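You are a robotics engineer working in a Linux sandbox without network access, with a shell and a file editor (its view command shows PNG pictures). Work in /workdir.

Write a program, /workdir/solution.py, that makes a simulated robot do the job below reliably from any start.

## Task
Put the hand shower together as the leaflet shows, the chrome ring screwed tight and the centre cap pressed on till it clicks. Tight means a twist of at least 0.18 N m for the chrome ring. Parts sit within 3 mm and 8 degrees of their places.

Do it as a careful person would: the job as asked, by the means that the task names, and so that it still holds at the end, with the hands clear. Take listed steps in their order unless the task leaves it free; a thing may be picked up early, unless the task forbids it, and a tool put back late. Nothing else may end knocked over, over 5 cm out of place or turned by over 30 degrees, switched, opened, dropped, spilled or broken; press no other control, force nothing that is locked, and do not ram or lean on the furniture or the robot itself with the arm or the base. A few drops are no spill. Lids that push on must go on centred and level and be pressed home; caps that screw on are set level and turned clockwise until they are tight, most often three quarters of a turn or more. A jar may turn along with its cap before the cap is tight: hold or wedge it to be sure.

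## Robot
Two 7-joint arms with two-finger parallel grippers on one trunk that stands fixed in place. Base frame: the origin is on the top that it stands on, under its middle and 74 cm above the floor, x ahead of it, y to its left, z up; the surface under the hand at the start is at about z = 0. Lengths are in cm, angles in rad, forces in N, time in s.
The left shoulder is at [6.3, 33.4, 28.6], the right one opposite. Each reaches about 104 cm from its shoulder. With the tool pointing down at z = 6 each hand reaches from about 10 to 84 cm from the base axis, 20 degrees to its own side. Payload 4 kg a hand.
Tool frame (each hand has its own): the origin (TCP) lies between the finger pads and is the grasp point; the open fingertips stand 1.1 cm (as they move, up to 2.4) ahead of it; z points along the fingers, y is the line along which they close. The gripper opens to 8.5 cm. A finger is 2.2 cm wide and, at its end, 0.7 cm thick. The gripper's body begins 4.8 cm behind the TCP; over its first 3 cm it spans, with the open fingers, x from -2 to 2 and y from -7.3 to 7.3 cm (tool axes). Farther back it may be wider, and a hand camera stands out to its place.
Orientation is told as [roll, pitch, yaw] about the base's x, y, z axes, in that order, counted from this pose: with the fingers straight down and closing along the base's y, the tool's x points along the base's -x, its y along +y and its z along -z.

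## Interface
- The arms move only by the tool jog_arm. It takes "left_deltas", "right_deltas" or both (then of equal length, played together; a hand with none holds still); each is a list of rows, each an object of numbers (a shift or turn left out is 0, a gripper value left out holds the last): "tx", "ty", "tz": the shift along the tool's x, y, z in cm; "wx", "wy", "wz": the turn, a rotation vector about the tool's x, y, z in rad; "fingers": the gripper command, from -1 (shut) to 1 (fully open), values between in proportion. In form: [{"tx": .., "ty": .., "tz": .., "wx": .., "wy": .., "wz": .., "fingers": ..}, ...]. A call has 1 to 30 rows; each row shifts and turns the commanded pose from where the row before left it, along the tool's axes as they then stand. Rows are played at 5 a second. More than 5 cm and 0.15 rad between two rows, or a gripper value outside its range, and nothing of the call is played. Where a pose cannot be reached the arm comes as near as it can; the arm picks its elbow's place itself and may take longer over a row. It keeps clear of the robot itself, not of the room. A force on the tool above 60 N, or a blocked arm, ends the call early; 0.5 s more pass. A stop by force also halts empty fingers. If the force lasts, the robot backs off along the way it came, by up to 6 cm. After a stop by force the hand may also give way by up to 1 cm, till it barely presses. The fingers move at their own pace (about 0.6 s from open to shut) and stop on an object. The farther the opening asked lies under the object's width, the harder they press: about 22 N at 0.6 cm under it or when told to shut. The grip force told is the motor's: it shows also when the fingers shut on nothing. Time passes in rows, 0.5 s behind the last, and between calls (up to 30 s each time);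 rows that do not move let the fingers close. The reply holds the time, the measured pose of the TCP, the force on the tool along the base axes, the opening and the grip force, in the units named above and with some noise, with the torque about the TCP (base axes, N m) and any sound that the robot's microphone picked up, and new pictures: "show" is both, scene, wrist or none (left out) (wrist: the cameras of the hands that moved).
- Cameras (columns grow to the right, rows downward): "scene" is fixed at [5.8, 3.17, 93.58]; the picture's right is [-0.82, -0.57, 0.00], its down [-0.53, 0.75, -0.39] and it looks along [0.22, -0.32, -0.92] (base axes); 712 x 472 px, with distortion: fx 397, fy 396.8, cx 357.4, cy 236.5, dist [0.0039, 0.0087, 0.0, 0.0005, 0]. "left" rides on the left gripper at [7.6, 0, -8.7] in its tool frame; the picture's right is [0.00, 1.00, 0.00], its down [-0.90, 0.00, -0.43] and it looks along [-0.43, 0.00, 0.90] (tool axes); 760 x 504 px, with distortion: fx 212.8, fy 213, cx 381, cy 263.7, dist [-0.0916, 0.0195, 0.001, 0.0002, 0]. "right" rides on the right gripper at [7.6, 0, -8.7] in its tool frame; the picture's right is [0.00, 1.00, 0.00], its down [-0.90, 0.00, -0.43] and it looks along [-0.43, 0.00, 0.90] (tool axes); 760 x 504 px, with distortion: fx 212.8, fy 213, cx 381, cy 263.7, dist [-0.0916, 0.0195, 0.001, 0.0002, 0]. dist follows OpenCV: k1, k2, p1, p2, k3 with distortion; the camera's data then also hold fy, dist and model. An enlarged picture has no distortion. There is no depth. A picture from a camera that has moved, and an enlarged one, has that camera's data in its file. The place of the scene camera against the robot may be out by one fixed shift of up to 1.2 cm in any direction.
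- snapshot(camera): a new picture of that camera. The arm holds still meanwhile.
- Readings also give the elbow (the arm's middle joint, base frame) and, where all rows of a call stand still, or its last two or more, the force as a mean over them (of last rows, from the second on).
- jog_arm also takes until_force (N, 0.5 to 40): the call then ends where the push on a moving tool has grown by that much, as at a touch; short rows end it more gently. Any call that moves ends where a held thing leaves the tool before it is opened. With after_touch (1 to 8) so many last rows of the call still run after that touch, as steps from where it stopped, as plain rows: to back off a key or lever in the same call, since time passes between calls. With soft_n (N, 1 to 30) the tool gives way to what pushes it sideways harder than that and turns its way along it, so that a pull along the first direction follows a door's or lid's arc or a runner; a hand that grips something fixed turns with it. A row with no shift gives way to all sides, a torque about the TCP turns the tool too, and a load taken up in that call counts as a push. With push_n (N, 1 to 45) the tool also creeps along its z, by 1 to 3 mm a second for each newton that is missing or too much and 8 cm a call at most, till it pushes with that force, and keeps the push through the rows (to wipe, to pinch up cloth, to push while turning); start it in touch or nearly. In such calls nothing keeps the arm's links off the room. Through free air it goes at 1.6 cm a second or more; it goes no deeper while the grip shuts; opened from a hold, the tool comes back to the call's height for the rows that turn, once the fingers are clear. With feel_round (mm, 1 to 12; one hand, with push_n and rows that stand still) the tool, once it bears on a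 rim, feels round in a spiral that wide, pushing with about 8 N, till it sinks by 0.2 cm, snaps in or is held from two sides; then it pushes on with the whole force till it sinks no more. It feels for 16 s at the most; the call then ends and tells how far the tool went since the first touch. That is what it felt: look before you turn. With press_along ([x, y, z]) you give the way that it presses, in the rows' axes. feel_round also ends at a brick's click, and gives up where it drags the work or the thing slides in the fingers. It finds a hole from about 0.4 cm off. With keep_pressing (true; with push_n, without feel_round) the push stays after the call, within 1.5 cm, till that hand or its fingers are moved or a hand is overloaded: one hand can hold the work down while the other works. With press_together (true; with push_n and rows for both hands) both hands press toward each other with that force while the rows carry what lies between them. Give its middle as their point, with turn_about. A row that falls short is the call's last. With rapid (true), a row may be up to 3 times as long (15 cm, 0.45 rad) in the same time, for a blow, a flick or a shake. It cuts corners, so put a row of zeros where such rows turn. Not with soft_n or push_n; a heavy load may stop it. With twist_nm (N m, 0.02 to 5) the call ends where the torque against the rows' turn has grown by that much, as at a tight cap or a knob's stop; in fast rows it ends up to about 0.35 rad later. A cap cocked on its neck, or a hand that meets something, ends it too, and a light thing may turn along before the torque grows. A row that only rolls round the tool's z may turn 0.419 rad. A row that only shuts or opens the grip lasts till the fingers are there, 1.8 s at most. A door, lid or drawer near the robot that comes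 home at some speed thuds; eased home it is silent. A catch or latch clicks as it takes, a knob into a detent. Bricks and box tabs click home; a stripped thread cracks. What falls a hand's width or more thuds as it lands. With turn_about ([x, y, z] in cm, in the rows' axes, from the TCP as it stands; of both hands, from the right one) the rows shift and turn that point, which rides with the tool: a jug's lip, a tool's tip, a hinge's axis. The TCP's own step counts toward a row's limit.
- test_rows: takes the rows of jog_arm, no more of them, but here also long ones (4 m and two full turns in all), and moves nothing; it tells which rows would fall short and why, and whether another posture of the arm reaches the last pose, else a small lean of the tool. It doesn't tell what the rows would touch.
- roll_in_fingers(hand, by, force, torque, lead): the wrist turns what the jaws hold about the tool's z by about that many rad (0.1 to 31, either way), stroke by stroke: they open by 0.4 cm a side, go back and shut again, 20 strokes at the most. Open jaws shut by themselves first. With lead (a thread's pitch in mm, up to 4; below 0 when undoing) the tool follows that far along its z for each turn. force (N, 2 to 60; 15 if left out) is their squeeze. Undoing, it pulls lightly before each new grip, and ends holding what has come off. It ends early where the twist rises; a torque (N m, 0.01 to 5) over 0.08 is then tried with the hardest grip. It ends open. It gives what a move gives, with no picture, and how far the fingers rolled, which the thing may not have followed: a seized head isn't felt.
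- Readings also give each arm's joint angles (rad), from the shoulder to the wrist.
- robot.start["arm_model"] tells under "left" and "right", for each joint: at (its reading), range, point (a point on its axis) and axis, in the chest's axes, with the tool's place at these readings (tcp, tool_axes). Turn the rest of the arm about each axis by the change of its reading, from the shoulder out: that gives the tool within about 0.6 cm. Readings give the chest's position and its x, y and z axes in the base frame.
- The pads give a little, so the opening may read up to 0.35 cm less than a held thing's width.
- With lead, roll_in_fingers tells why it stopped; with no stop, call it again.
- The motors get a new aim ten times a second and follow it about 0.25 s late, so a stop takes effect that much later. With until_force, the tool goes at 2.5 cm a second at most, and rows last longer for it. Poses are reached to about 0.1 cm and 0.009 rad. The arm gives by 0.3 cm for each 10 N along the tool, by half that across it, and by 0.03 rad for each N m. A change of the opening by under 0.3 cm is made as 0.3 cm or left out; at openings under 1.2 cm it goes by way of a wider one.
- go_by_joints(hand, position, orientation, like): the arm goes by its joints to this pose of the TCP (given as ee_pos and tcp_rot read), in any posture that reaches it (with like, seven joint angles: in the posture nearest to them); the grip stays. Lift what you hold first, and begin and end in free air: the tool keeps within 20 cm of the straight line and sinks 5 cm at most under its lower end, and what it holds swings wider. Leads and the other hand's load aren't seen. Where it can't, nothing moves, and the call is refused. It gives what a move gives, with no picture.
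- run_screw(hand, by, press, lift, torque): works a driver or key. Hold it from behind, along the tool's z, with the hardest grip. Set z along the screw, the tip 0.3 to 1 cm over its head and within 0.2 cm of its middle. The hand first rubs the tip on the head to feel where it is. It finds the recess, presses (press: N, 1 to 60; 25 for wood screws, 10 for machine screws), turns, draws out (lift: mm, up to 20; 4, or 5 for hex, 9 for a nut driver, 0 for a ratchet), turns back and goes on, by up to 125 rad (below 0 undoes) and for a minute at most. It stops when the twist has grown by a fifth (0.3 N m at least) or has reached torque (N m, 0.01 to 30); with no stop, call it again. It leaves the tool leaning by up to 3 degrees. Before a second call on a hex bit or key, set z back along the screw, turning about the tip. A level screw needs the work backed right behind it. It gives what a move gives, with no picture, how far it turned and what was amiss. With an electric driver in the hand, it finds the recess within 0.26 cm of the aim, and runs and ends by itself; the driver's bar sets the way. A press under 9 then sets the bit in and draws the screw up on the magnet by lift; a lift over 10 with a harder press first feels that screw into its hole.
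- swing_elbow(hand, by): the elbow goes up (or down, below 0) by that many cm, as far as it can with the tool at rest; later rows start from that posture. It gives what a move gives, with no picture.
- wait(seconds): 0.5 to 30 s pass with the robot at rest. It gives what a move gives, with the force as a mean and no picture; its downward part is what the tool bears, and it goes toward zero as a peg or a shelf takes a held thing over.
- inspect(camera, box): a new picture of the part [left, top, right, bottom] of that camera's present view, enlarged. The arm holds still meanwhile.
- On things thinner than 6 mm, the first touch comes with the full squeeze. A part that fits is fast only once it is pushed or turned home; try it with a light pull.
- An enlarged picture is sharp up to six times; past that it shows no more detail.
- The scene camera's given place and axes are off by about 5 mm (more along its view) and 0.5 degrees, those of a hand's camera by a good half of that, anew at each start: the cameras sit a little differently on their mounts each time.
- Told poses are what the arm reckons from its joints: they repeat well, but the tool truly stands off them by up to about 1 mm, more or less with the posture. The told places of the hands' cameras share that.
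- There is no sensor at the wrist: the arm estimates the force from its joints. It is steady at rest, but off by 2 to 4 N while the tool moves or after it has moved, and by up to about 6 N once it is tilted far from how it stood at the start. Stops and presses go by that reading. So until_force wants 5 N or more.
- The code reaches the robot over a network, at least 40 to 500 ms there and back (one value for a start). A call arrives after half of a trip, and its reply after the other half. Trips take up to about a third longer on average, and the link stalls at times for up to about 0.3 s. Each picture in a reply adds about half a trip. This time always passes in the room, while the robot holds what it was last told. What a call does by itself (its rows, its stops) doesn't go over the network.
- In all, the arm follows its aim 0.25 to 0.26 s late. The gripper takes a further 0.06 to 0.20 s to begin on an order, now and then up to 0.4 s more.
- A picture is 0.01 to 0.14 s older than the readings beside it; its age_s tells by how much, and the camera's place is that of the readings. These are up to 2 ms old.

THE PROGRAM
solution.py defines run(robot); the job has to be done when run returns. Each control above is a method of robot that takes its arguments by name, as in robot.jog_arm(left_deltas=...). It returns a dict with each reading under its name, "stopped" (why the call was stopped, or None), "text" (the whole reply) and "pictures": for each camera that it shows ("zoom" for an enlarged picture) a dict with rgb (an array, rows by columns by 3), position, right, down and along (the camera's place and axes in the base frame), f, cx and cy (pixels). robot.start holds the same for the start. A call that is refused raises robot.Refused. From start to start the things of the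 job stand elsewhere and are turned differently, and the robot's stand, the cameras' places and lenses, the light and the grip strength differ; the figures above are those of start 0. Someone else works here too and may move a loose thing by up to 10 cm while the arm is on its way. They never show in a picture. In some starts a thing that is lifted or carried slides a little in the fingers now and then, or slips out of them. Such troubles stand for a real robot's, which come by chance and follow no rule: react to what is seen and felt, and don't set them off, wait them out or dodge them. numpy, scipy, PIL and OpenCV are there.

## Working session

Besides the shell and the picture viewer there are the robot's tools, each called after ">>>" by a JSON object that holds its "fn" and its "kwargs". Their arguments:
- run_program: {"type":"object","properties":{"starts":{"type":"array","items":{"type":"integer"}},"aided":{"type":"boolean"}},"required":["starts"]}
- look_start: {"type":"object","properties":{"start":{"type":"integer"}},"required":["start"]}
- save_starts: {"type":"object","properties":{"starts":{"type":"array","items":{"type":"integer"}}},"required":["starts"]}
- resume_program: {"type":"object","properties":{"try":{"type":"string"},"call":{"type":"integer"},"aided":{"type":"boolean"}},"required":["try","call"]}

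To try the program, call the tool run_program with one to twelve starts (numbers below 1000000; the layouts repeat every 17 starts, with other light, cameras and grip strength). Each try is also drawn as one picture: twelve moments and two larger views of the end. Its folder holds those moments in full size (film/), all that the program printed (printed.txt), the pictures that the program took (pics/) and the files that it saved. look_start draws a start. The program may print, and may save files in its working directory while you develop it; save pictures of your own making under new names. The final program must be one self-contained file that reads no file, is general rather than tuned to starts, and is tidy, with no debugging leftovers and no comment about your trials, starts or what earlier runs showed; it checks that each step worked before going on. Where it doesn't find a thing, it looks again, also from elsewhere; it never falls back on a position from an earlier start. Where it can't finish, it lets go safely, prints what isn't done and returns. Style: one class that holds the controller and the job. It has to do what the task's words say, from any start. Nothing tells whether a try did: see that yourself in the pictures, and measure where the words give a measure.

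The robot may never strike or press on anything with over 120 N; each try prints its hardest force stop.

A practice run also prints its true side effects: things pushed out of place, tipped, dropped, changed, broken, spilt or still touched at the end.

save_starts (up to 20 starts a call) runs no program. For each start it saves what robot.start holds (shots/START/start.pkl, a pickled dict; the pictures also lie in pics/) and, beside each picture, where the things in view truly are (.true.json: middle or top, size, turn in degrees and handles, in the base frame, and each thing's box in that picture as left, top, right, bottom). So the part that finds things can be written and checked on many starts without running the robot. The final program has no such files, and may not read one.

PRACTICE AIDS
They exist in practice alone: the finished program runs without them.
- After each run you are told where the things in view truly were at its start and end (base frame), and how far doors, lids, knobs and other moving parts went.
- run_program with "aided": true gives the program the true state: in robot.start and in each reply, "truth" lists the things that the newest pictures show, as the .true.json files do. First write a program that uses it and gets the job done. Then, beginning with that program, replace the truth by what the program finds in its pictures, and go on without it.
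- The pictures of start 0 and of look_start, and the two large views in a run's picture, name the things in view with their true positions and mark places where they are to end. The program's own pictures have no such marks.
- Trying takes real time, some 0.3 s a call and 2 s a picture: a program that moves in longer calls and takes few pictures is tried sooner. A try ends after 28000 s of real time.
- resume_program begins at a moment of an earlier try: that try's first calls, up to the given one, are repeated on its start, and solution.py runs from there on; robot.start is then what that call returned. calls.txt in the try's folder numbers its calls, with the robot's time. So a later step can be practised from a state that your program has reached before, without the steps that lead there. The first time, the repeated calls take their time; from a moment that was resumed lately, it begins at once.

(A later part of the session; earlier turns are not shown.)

```bash
cd /workdir && sed -n 1,520p solution.py
```

```text
"""Puts a hand shower together with two arms.

Lengths are in cm and angles in rad, in the base frame.
A hand's pose is [x, y, z, heading, lean]: heading points from the TCP to the hand's camera as
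seen from above, and lean tips the fingers from straight down toward that heading.
A part's place is [x, y, z, turn]: the middle of its top face, and the direction of its marks.
The handle's place is that of its neck, with the turn pointing to the side hole, away from the shaft.
A grip is [x, y, z, heading, lean]: the part's place in the tool's frame, the heading counted from
the part's turn, and the lean at which the part hangs level.
"""
from contextlib import suppress
from types import SimpleNamespace

import cv2
import numpy as np
from scipy.optimize import least_squares
from scipy.spatial.transform import Rotation

HANDLE, SEAL, STRAINER, DISC, WHEEL = 'handle', 'seal ring', 'inlet strainer', 'diverter disc', 'pulse wheel'
CHAMBER, PLATE, RING, CAP = 'spray chamber', 'nozzle plate', 'chrome ring', 'centre cap'
STEPS = (SEAL, STRAINER, DISC, WHEEL, CHAMBER, PLATE, RING, CAP)
SEARCH_ORDER = (DISC, CHAMBER, PLATE, HANDLE, RING, SEAL, WHEEL, STRAINER, CAP)


def describe(name, radius, height, colour, rims, **details):
    """A part. Its top shows `colour`, and round edges at `rims` (radius, depth under the top), which
    spread by `bulge` when seen at a slant. `marks` are circles of spots (distance, count, size),
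    `vanes` distances at which its edges run outward, `grooves` depths of edges round its side,
    `tint` the colour that fills its outline, and `hollow` the radius of an edge that shows only
    when it lies upside down. When it lies askew, a fit of `sure` tells it from other things.
    The fingers take it `width` apart and reach down to `bite` over its bottom. Going on, its
    bottom meets the head at the height `entry`, and it is let go of at `seat`."""
    part = SimpleNamespace(name=name, radius=radius, height=height, colour=colour, rims=rims, bulge=0.0, marks=(),
                           vanes=(), tint=colour, hollow=None, grooves=(), sure=0.85, width=2 * radius, bite=0.1,
                           entry=POST_TOP, seat=0.0)
    vars(part).update(details)
    part.period = 2 * np.pi / np.gcd.reduce([count for _, count, _ in part.marks] or [24])
    return part


def on_top(part, height):
    """How the head looks with that part uppermost; its middle may be hidden."""
    return describe(HANDLE, part.radius, height, part.colour, [rim for rim in part.rims if rim[0] > 2])


POST_TOP, RACK_TOP, SEAL_TOP = 6.7, 1.1, 2.4
HOLE_OFFSET = 1.35  # from the post to the side hole
SEAL_DROP = 1.1  # the seal ring is let go of this far over its seat
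THREAD_SINK = 0.45  # the chrome ring goes down this far as it is screwed on
NOZZLES = ((1.15, 10, 0.1), (1.75, 16, 0.1))
HOLE = describe('side hole', 0.55, 0.0, None, [(0.55, 0)])
PARTS = {part.name: part for part in (
    describe(HANDLE, 2.5, 3.0, 'white', [(2.5, 0)], width=2.4, bite=0.4),
    describe(SEAL, 2.88, 0.2, None, [(2.89, 0), (2.54, 0)], bulge=0.12, tint='black', sure=0.72,
             width=0.52, bite=0.0, entry=3.0, seat=2.0),
    describe(STRAINER, 0.5, 1.65, 'red', [(0.363, 0), (0.5, 0.1)], bite=0.85, entry=3.0, seat=2.32),
    describe(DISC, 2.385, 1.0, 'blue', [(2.385, 0), (0.33, 0)], marks=((HOLE_OFFSET, 1, 0.7),), sure=1.0, seat=3.0),
    describe(WHEEL, 1.5, 0.9, None, [(0.62, 0), (0.385, 0)], marks=((1.2, 8, 0.08),), vanes=(0.95, 1.25),
             tint='orange', sure=0.36, width=2.85, seat=4.0),
    describe(CHAMBER, 2.385, 1.3, 'green', [(2.385, 0), (0.4, 0)], marks=NOZZLES, hollow=1.85, sure=0.72, seat=4.0),
    describe(PLATE, 2.39, 0.45, 'white', [(2.39, 0), (0.4, 0)], marks=NOZZLES, width=4.7, bite=0.03, seat=5.3),
    describe(RING, 2.88, 3.7, None, [(2.15, 0), (2.06, 0.09), (2.86, 0)], tint='grey', hollow=2.5, sure=0.6,
             bite=1.5, entry=5.8, seat=2.85),
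    describe(CAP, 0.79, 1.2, 'dark', [(0.68, 0), (0.79, 0.11), (0.79, 1.2)], tint='black', hollow=0.35,
             grooves=(0.32,), sure=0.65, bite=0.4, seat=6.0))}
REVERSIBLE = (SEAL, STRAINER, DISC, WHEEL)
LEAFLET_HALF_WIDTH, LEAFLET_HEIGHT, LEAFLET_DEPTH, LEAFLET_SLOPE = 21.0, 26.5, 19.3, np.radians(60)
SURVEY_SPOTS = ((46, 0), (20, 0), (75, 0), (28, -44), (28, 40), (58, -34), (58, 34))

OTHER = {'left': 'right', 'right': 'left'}
SIDE = {'left': 1, 'right': -1}
UPPER_ARM, FOREARM, WRIST_TO_TCP, OPEN = 42.1, 31.4, 30.9, 8.5
WRIST, ELBOW = -8, -4  # their indices among the balls that cover an arm
POSE_SCALE = np.array([1, 1, 1, 4, 20])  # makes the difference of two poses a length
CLEAR_VIEW = (162, 0, 598, 289)  # the part of a hand camera's picture that the fingers leave free
HOVER, CARRY = 7.0, 2.5  # heights over a grip: for looking at a part, and for carrying it
FINGER_PLAY = 1.6  # how much wider than a part the fingers open
TIGHT_NM = 0.45  # well over the twist that is asked for, as its reading is rough
ATTEMPTS = 10


def changed(record, **changes):
    return SimpleNamespace(**{**vars(record), **changes})


def unit(angle):
    return np.stack([np.cos(angle), np.sin(angle), np.zeros(np.shape(angle))], -1)


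def wrap(angle, period=2 * np.pi):
    return (angle + period / 2) % period - period / 2


def bearing(vector):
    return np.arctan2(vector[..., 1], vector[..., 0])


def length(vector):
    return np.linalg.norm(vector, axis=-1)


def normalised(vector):
    return vector / length(vector)[..., None]


def grid(*axes):
    return np.stack(np.meshgrid(*axes, indexing='ij'), -1).reshape(-1, len(axes)).astype(float)


def raised(poses, by):
    return poses + np.array([0, 0, by, 0, 0])


def tool_axes(poses):
    """The tool's x, y and z as columns."""
    ahead, up = unit(poses[..., 3]), np.array([0, 0, 1.0])
    cos, sin = np.cos(poses[..., 4:5]), np.sin(poses[..., 4:5])
    return np.stack([ahead * cos + up * sin, np.cross(ahead, up), ahead * sin - up * cos], -1)


def holding(places, grips):
    """The poses of a hand that has a part at these places in these grips."""
    poses = grips + places[..., 3:] * np.array([0, 0, 0, 1, 0])
    poses[..., :3] = places[..., :3] - (tool_axes(poses) @ grips[..., :3, None])[..., 0]
    return poses


def fingertip(opening):
    """How far the fingertips stand ahead of the TCP."""
    return np.sqrt(5.715 ** 2 - (opening / 2 - 0.49) ** 2) - 3.23


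def extent(part, slope):
    """How far a part reaches from its centre in a direction that has this share along its axis."""
    slope = np.minimum(abs(slope), 1)
    return part.radius * np.sqrt(1 - slope ** 2) + part.height / 2 * slope


def risk(clearance):
    """The cost of having only that much room."""
    return 10 * np.exp(-1.5 * np.maximum(clearance, -2)) + 200 * np.maximum(-2 - clearance, 0)


class ShowerAssembly:
    def __init__(self, robot):
        self.robot = robot
        self.state = dict(robot.start)
        self.random = np.random.default_rng(0)
        self.shoulder, self.aim, self.commanded, self.mount = {}, {}, {}, {}
        self.camera_error = {}
        self.held = dict.fromkeys(SIDE)
        self.stuck = {hand: [] for hand in SIDE}
        self.trail = np.array(SURVEY_SPOTS[0])
        self.place = {}
        self.top = PARTS[HANDLE]
        self.done = []
        self.clicked = False
        self.leaflet = self.wall = None
        self.rack = []
        self.bearable_cost = 8
        for hand, side in SIDE.items():
            joints = robot.start['arm_model'][hand]['point']
            self.shoulder[hand] = np.array([*joints[0][:2], joints[1][2]]) + robot.start['chest position']
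            position, axes = self.commanded[hand] = self.measured(hand)
            heading = bearing(position - self.shoulder[hand]) - side * self.state[hand + '_joint angles'][6]
            self.aim[hand] = np.array([*position, heading + wrap(bearing(axes[:, 0]) - heading), 0])
            camera = self.view(robot.start['pictures'][hand])
            self.mount[hand] = (camera.position - position) @ axes, axes.T @ camera.axes

    # ------------------------------------------------------------------ moving

    def measured(self, hand):
        axes = Rotation.from_euler('xyz', self.state[hand + '_tcp_rot']).as_matrix() * [-1, 1, -1]
        return np.array(self.state[hand + '_ee_pos'], float), axes

    def jog(self, hand, rows, **options):
        reply = self.robot.jog_arm(**{hand + '_deltas': rows}, **options)
        self.state.update(reply)
        self.clicked |= RING in self.done and 'snap' in str(reply.get('heard'))
        return reply

    def set_fingers(self, hand, opening):
        self.jog(hand, [{'fingers': float(np.clip(2 * opening / OPEN - 1, -1, 1))}])
        return self.state[hand + '_width']

    def resync(self, hand, turned=False):
        """Takes up the measured pose after a call that left the planned one."""
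        position, axes = self.measured(hand)
        self.commanded[hand] = position, axes if turned else self.commanded[hand][1]
        heading = self.aim[hand][3] + turned * wrap(bearing(axes[:, 0]) - self.aim[hand][3])
        self.aim[hand] = np.array([*position, heading, self.aim[hand][4]])

    @staticmethod
    def between(corners, step=4.0, turn=0.13):
        """Poses along straight lines through the corners, with a pause at each corner."""
        poses = []
        for a, b in zip(corners, corners[1:]):
            count = int(np.ceil(max(length((b - a)[:3]) / step, length((b - a)[3:]) / turn)))
            if count:
                poses += [*np.linspace(a, b, count + 1)[1:], b]
        return np.array(poses or corners[-1:])

    def around(self, hand, corners, *steps):
        """The same along curves round the shoulder."""
        corners, centre = np.array(corners), self.shoulder[hand][:2]
        far, azimuth = length(corners[:, :2] - centre), bearing(corners[:, :2] - centre)
        poses = self.between(np.column_stack([far, far.max() * azimuth, corners[:, 2:]]), *steps)
        poses[:, :2] = centre + poses[:, :1] * unit(poses[:, 1] / far.max())[:, :2]
        return poses

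    def rows_to(self, hand, pose):
        """The rows that take the commanded pose on to this one."""
        position, axes = self.commanded[hand]
        self.aim[hand], self.commanded[hand] = pose, (pose[:3], tool_axes(pose))
        turn = Rotation.from_matrix(axes.T @ tool_axes(pose)).as_rotvec()
        count = int(length(turn) / 0.145) + 1
        rows = [dict(zip(('wx', 'wy', 'wz'), map(float, turn / count))) for _ in range(count)]
        rows[0].update(zip(('tx', 'ty', 'tz'), map(float, (pose[:3] - position) @ axes)))
        return rows

    def follow(self, hand, poses, **options):
        """Plays the poses as rows. Returns why the robot stopped early, if it did."""
        for first in range(0, len(poses), 24):
            rows = [row for pose in poses[first:first + 24] for row in self.rows_to(hand, pose)]
            stopped = self.jog(hand, rows, **options)['stopped']
            if stopped:
                self.resync(hand, turned='until_force' not in options)
            self.check_load(hand)
            if stopped:
                return stopped
        return None

    def glide(self, hand, poses):
        """Goes through free air. A hand that gets stuck goes back a little, and later plans shun that spot."""
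        way = np.vstack([self.aim[hand], poses])
        stopped = self.follow(hand, poses)
        position, axes = self.measured(hand)
        miss = length(position - poses[-1, :3])
        twist = Rotation.from_matrix(axes.T @ tool_axes(poses[-1])).magnitude()
        if not stopped and (miss > 0.2 or twist > 0.014):
            self.resync(hand, turned=twist > 0.014)
        if stopped or miss > 1.0 or twist > 0.1:
            self.stuck[hand].append(self.aim[hand])
            reached = length((way - self.aim[hand]) * POSE_SCALE).argmin()
            self.follow(hand, self.between([self.aim[hand], way[max(reached - 3, 0)]]))
            self.resync(hand, turned=True)
            raise RuntimeError(f'the {hand} hand did not get where it was sent ({stopped or "it fell short"})')

    def move(self, hand, *corners):
        self.glide(hand, self.between([self.aim[hand], *corners]))

    def settle(self, hand, pose, within=0.045):
        """Goes to the pose and takes out what the arm's slack leaves over."""
        for _ in range(5):
            self.move(hand, pose)
            miss = pose[:3] - self.measured(hand)[0]
            if length(miss[:2]) < within and abs(miss[2]) < 1.5 * within:
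                return
            self.commanded[hand] = pose[:3] - 0.8 * miss, self.commanded[hand][1]

    def lower(self, hand, to, step=0.15):
        """Goes straight down to that height or to a touch. Returns the height reached."""
        goal = raised(self.aim[hand], to - self.aim[hand][2])
        self.follow(hand, self.between([self.aim[hand], goal], step), until_force=6)
        return self.measured(hand)[0][2]

    def press(self, hand, rows, **options):
        """Plays rows that push on something, then takes the push off."""
        reply = self.jog(hand, rows, **options)
        self.resync(hand, turned=any('wz' in row for row in rows))
        self.check_load(hand)
        return reply

    def back_off(self, hand):
        """Rises from a push, whatever the arm has given under it."""
        self.follow(hand, self.between([self.aim[hand], raised(self.aim[hand], 3)]))
        self.resync(hand)
        self.lift(hand, HOVER - 3)

    def lift(self, hand, by):
        self.move(hand, raised(self.aim[hand], by))

    # ---------------------------------------------------------------- planning

    def unwound(self, hand, poses):
        """The same poses with headings inside the wrist's range."""
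        poses = np.array(poses, float)
        middle = bearing(poses[..., :3] - self.shoulder[hand])
        poses[..., 3] = middle + wrap(poses[..., 3] - middle)
        return poses

    def body(self, hand, poses, opening=None):
        """Balls (centres, radii) that cover the hand, its load and the arm with its elbow up,
        and how far the joints are from their ends, as a length."""
        opening = self.state[hand + '_width'] if opening is None else opening
        half, tip = opening / 2, fingertip(opening)
        finger = [(0.55, half + 0.35, tip - 0.5, 0.55), (-0.55, half + 0.35, tip - 0.5, 0.55),
                  (0, half + 0.6, tip - 2, 1.2), (0, half + 1.3, tip - 4, 1.6), (0, half / 2 + 3.1, -5, 2.1),
                  (0, 4.6, -7.5, 2.2)]
        balls = [(x, side * y, z, r) for x, y, z, r in finger for side in (1, -1)]
        balls += self.held[hand].balls if self.held[hand] else []
        balls += [(0, 0, -8.5, 3.9), (8, 0, -10, 3), (0, 0, -13, 4.6), (5, 0, -19, 4.5), (0, 0, -19, 4.8),
                  (0, 0, -25, 5), (0, 0, -WRIST_TO_TCP, 5.5)]
        balls, axes = np.array(balls), tool_axes(poses)
        centres = poses[:, None, :3] + balls[:, :3] @ axes.transpose(0, 2, 1)

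        shoulder, wrist, along = self.shoulder[hand], centres[:, -1], axes[..., 2]
        span = length(wrist - shoulder)
        out = (wrist - shoulder) / span[:, None]
        across = unit(bearing(out) + np.pi / 2)
        bend = np.arccos(np.clip((UPPER_ARM ** 2 + span ** 2 - FOREARM ** 2) / (2 * UPPER_ARM * span), -1, 1))[:, None]
        elbow = shoulder + UPPER_ARM * (out * np.cos(bend) + np.cross(out, across) * np.sin(bend))
        forearm = (wrist - elbow) / length(wrist - elbow)[:, None]
        hinge = np.cross(forearm, along)
        roll = poses[:, 3] - bearing(out)
        roll += wrap(np.arctan2((axes[..., 0] * hinge).sum(1), -(axes[..., 1] * hinge).sum(1)) - roll)
        slack = np.min([2 * (72.9 - span), span - 24.8, 12 * (2.9 - abs(roll)), 15 * (length(hinge) - 0.2),
                        15 * ((hinge * across).sum(1) + 0.5 * length(hinge)),
                        15 * (2.0 - np.arccos(np.clip((forearm * along).sum(1), -1, 1))),
                        np.maximum(((elbow - shoulder) * unit(bearing(out))).sum(1) - 4, 1.8)], 0)

        links = [wrist + (elbow - wrist) * part for part in (0.25, 0.5, 0.75, 1)]
        links += [elbow + (shoulder - elbow) * part for part in (0.2, 0.4, 0.6)]
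        radii = np.append(balls[:, 3], (5, 5, 5.5, 7, 6, 5.5, 5.5))
        return np.concatenate([centres, np.stack(links, 1)], 1), radii, slack

    def outline(self, name, place=None):
        """Upright cylinders (x, y, radius, top) that cover a part."""
        x, y, z, turn = self.place[name] if place is None else place
        if name != HANDLE:
            return [(x, y, PARTS[name].radius + 0.2, z + 0.2)]
        shaft = [(x - far * np.cos(turn), y - far * np.sin(turn), 1.8, 3.3) for far in np.arange(4, 19, 2)]
        return [(x, y, 3.1, self.top.height + 0.3), (x, y, 0.8, POST_TOP + 0.6), *shaft]

    def obstacles(self, skip=(), mover=None):
        """Upright cylinders that cover the trunk, the shoulders, the rack and the known parts."""
        fixed = [(0, 0, 4.8, 10), (-4, 0, 3, 30), (-9, 0, 4, 100)]
        fixed += [(*self.shoulder[hand][:2], 8.5 if hand != mover else 5, self.shoulder[hand][2] + 4) for hand in SIDE]
        fixed += [] if {SEAL, PLATE} & set(skip) else [(x, y, 4.2, RACK_TOP - 0.3) for x, y in self.rack]
        return np.array(fixed + [c for name in self.place if name not in skip for c in self.outline(name)])

    def room_distance(self, points):
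        """How far points are from the leaflet and from the wall."""
        foot, away = self.leaflet
        behind = (points - foot) @ unit(away)
        beside = abs((points - foot) @ unit(away + np.pi / 2)) - LEAFLET_HALF_WIDTH
        over = np.max([points[..., 2] * np.cos(LEAFLET_SLOPE) - behind * np.sin(LEAFLET_SLOPE),
                       points[..., 2] - LEAFLET_HEIGHT, behind - LEAFLET_DEPTH], 0)
        leaflet = np.where((beside > 0) & (over > 0), np.hypot(beside, over), np.maximum(beside, over))
        return np.minimum(leaflet, self.wall[0] - points @ unit(self.wall[1]))

    def clearances(self, hand, poses, opening=None, skip=(), other=None):
        """The room that the arm has at each pose, a row for each kind of limit. `other` is the other arm's body."""
        centres, radii, slack = self.body(hand, poses, opening)
        sideways = np.sin(poses[:, 4]) * np.sin(poses[:, 3] - bearing(poses[:, :3] - self.shoulder[hand]))
        sizes = np.tile(radii, (len(poses), 1))
        sizes[:, ELBOW] += 18 * abs(sideways)  # a hand that leans sideways swings the elbow out
        cylinders = self.obstacles(skip, hand)
        beside = length(centres[..., None, :2] - cylinders[:, :2]) - cylinders[:, 2]
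        over = centres[..., None, 2] - cylinders[:, 3]
        things = np.hypot(np.maximum(beside, 0), np.maximum(over, 0)) + np.minimum(np.maximum(beside, over), 0)
        table = centres[..., 2] + np.where(radii > 2.95, 0.5, 6)
        rows = [(gaps - sizes).min(1) for gaps in (things.min(2), self.room_distance(centres) - 1, table)]
        rows += [slack, *(length((poses - spot) * POSE_SCALE) - 3 for spot in self.stuck[hand])]
        return np.array(rows + ([] if other is None else [self.apart((centres, radii), other).min(1)]))

    def clearance(self, hand, poses, *arguments, **options):
        return self.clearances(hand, poses, *arguments, **options).min(0)

    @staticmethod
    def apart(one, other):
        """The room between two arms, for each pose of the one and each pose of the other."""
        gaps = [(length(one[0][:, :, None] - centres) - one[1][:, None] - other[1]).min((1, 2)) for centres in other[0]]
        return np.array(gaps).T - 1.0

    def route(self, hand, goal, other=None):
        """The corners of a safe way to the goal, and whether it is free. A load is kept low.
        The best of a few plain ways is taken; if that is tight, it is bent at random till it is not."""
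        start, shoulder = self.aim[hand], self.shoulder[hand]
        middle = unit((bearing(start[:3] - shoulder) + bearing(goal[:3] - shoulder)) / 2)
        ways = [[goal]]
        for height in {start[2], goal[2], start[2] + 3, 13, 20, 33}:
            up, over = raised(start, height - start[2]), raised(goal, height - goal[2])
            if height >= min(start[2], goal[2]):
                vias = [np.array([*(shoulder + far * middle)[:2], *(up + over)[2:] / 2]) for far in (33, 45, 58)]
                ways += [[up, over, goal], [up, 0.3 * up + 0.7 * over, goal]] + [[up, via, over, goal] for via in vias]

        def judged(way):
            poses = self.around(hand, [start, *way], 2.5, 0.2)
            room = self.clearances(hand, poses, other=other)
            cost = risk(room - 1).sum(0) + 0.3 + 0.15 * bool(self.held[hand]) * poses[:, 2]
            margin = (room.min(1) - np.minimum(room[:, [0, -1]].min(1) - 1, 0)).min()
            return SimpleNamespace(way=way, poses=poses, cost=cost.sum(), margin=margin)

        best = min(map(judged, ways), key=lambda choice: choice.cost)
        for _ in range(300):
            if best.margin > 0.5:
                break
            way = best.way if len(best.way) == 6 else best.poses[np.linspace(0, len(best.poses) - 1, 7).astype(int)[1:]]
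            change, first = np.zeros((6, 5)), self.random.integers(4)
            change[first:first + 2] = self.random.normal(size=(2, 5)) * [3, 3, 3, 0.5, 0]
            change[:, 2] = np.maximum(change[:, 2], min(start[2], goal[2]) - np.array(way)[:, 2])
            best = min(best, judged(way + change), key=lambda choice: choice.cost)
        return best.way, best.margin > -0.5

    def travel(self, hand, goal, then=()):
        """Takes the hand to the goal. The other arm, unless it holds something down, steps out of that way and
        off the poses `then`."""
        other = OTHER[hand]
        if not self.held[other] or self.held[other].name not in self.place:
            self.mind_elbow(other, self.aim[other][None])
            poses = self.around(hand, [self.aim[hand], *self.route(hand, goal)[0], *then], 7, 0.6)
            needed = self.body(hand, poses)
            if self.apart(needed, self.body(other, self.aim[other][None])).min() < 2:
                for pose in self.parking(other, needed):
                    if self.cross(other, pose):
                        break
        if not self.cross(hand, goal):
            raise RuntimeError(f'no free way for the {hand} hand')

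    def cross(self, hand, goal):
        """Goes to the goal if there is a free way past the other arm, and tells whether there is."""
        way, free = self.route(hand, goal, self.body(OTHER[hand], self.aim[OTHER[hand]][None]))
        poses = self.around(hand, [self.aim[hand], *way], 3.0 if self.held[hand] else 4.0)
        while free:
            count = self.mind_elbow(hand, poses)
            if not len(poses):
                break
            self.glide(hand, poses[:count])
            poses = poses[count:]
        return free

    def mind_elbow(self, hand, poses):
        """The elbow drifts aside as the hand turns. Raises it again if it has drifted far or toward the wall,
        and returns how many of the poses can be played before it needs another look."""
        planned = self.body(hand, np.vstack([self.aim[hand], poses[:12]]))[0][:, ELBOW]
        room, elbow = self.room_distance(planned), np.array(self.state[hand + '_elbow'], float)
        drift = room[0] - self.room_distance(elbow)
        if length(elbow - planned[0]) > 6 or drift > 1 and room[:6].min() - drift < 18:
            self.straighten(hand)
            drift = room[0] - self.room_distance(np.array(self.state[hand + '_elbow'], float))
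        safe = room[1:] - drift - np.arange(len(room) - 1) > 11
        return max(np.append(safe, False).argmin(), 2)

    def straighten(self, hand):
        """Brings the arm back to the posture that the plans count on: elbow up, no twist in either link."""
        pose, shoulder = self.aim[hand], self.shoulder[hand]
        bearable = np.pi if pose[2] > 15 else 0.05 * pose[2]  # more twist would swing the hand near the table
        if abs(self.state[hand + '_joint angles'][2]) > min(bearable, 0.6):
            self.state.update(self.robot.swing_elbow(hand=hand, by=30))
        if 0.08 < abs(self.state[hand + '_joint angles'][2]) < bearable and abs(pose[4]) < 0.65:
            wrist, elbow = self.body(hand, pose[None])[0][0, [WRIST, ELBOW]]
            azimuth = bearing(wrist - shoulder)
            tilts = [np.arctan2(link @ unit(azimuth), link[2]) for link in (elbow - shoulder, wrist - elbow)]
            like = [-SIDE[hand] * azimuth, tilts[0], 0, tilts[1] - tilts[0], 0, np.pi - tilts[1],
                    SIDE[hand] * (azimuth - pose[3])]
            with suppress(self.robot.Refused):
                self.state.update(self.robot.go_by_joints(hand=hand, position=self.state[hand + '_ee_pos'],
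                                                          orientation=self.state[hand + '_tcp_rot'],
                                                          like=[float(angle) for angle in like]))
                self.resync(hand, turned=True)

    def parking(self, hand, keep_off):
        """Poses in which an idle arm is out of the way, one for each direction from its shoulder, best first."""
        outward = np.arange(-0.6, 1.7, 0.25)
        turn, far, height, heading = grid(outward, (30, 38, 47), (14, 22, 32), (-1.5, 0, 1.5)).T
        spots = self.shoulder[hand] + far[:, None] * unit(SIDE[hand] * turn)
        poses = np.column_stack([spots[:, :2], height, SIDE[hand] * turn + heading, 0 * turn])
        cost = risk((self.clearance(hand, poses, other=keep_off) - 2) / 2) + 2 * abs(turn - 0.4)
        cost += 0.05 * far + (0.5 if self.held[hand] else -0.05) * height
        cost += 0.2 * abs(poses[:, 3] - self.aim[hand][3]) + self.random.random(len(poses))
        order = np.argsort(cost)
        return poses[order[np.sort(np.unique(turn[order], return_index=True)[1])]]

    # ------------------------------------------------------------------ seeing

    @staticmethod
    def view(picture):
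        return SimpleNamespace(rgb=picture['rgb'], position=np.array(picture['position'], float),
                               axes=np.column_stack([picture['right'], picture['down'], picture['along']]),
                               focal=np.array([picture['f'], picture.get('fy', picture['f'])]),
                               middle=np.array([picture['cx'], picture['cy']]), dist=picture.get('dist', [0] * 5))

    @staticmethod
    def corrected(view, error):
        """The view with its camera shifted and turned by an error of its mount."""
        return changed(view, position=view.position + view.axes @ error[:3],
                       axes=view.axes @ Rotation.from_rotvec(error[3:6]).as_matrix())

    @staticmethod
    def project(view, points):
        """Pixels of points; far outside the picture for those the camera faces away from."""
        rays = (points - view.position) @ view.axes
        flat = rays[..., :2] / np.maximum(rays[..., 2:], 1e-3)
        square = (flat ** 2).sum(-1, keepdims=True)
        bent = flat * (1 + view.dist[0] * square + view.dist[1] * square ** 2)
        return np.where(square < 9, view.middle + view.focal * bent, -1e4)

    @staticmethod
    def unproject(view, pixels, height):
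        """The points at that height behind pixels of an enlarged picture."""
        rays = np.append((pixels - view.middle) / view.focal, np.ones_like(pixels[..., :1]), -1) @ view.axes.T
        return view.position + rays * ((height - view.position[2]) / rays[..., 2])[..., None]

    def sample(self, view, image, points, border=cv2.BORDER_REPLICATE):
        pixels = self.project(view, points).astype(np.float32)
        return cv2.remap(image, pixels[..., 0], pixels[..., 1], cv2.INTER_LINEAR, borderMode=border)

    def from_above(self, view, image, middle, half, cell, border=cv2.BORDER_REPLICATE):
        """The level plane through `middle` as a map with rows along x, and the points of that map."""
        steps = np.arange(-round(half / cell), round(half / cell) + 1) * cell
        points = (grid(steps, steps, [0]) + middle[:3]).reshape(len(steps), len(steps), 3)
        blur = 0.4 * cell * view.focal[0] / length(middle[:3] - view.position)
        return self.sample(view, cv2.GaussianBlur(image, None, max(blur, 0.7)), points, border), points

    @staticmethod
    def tones(view):
        return np.log(view.rgb.astype(np.float32) + 12)

    @staticmethod
```

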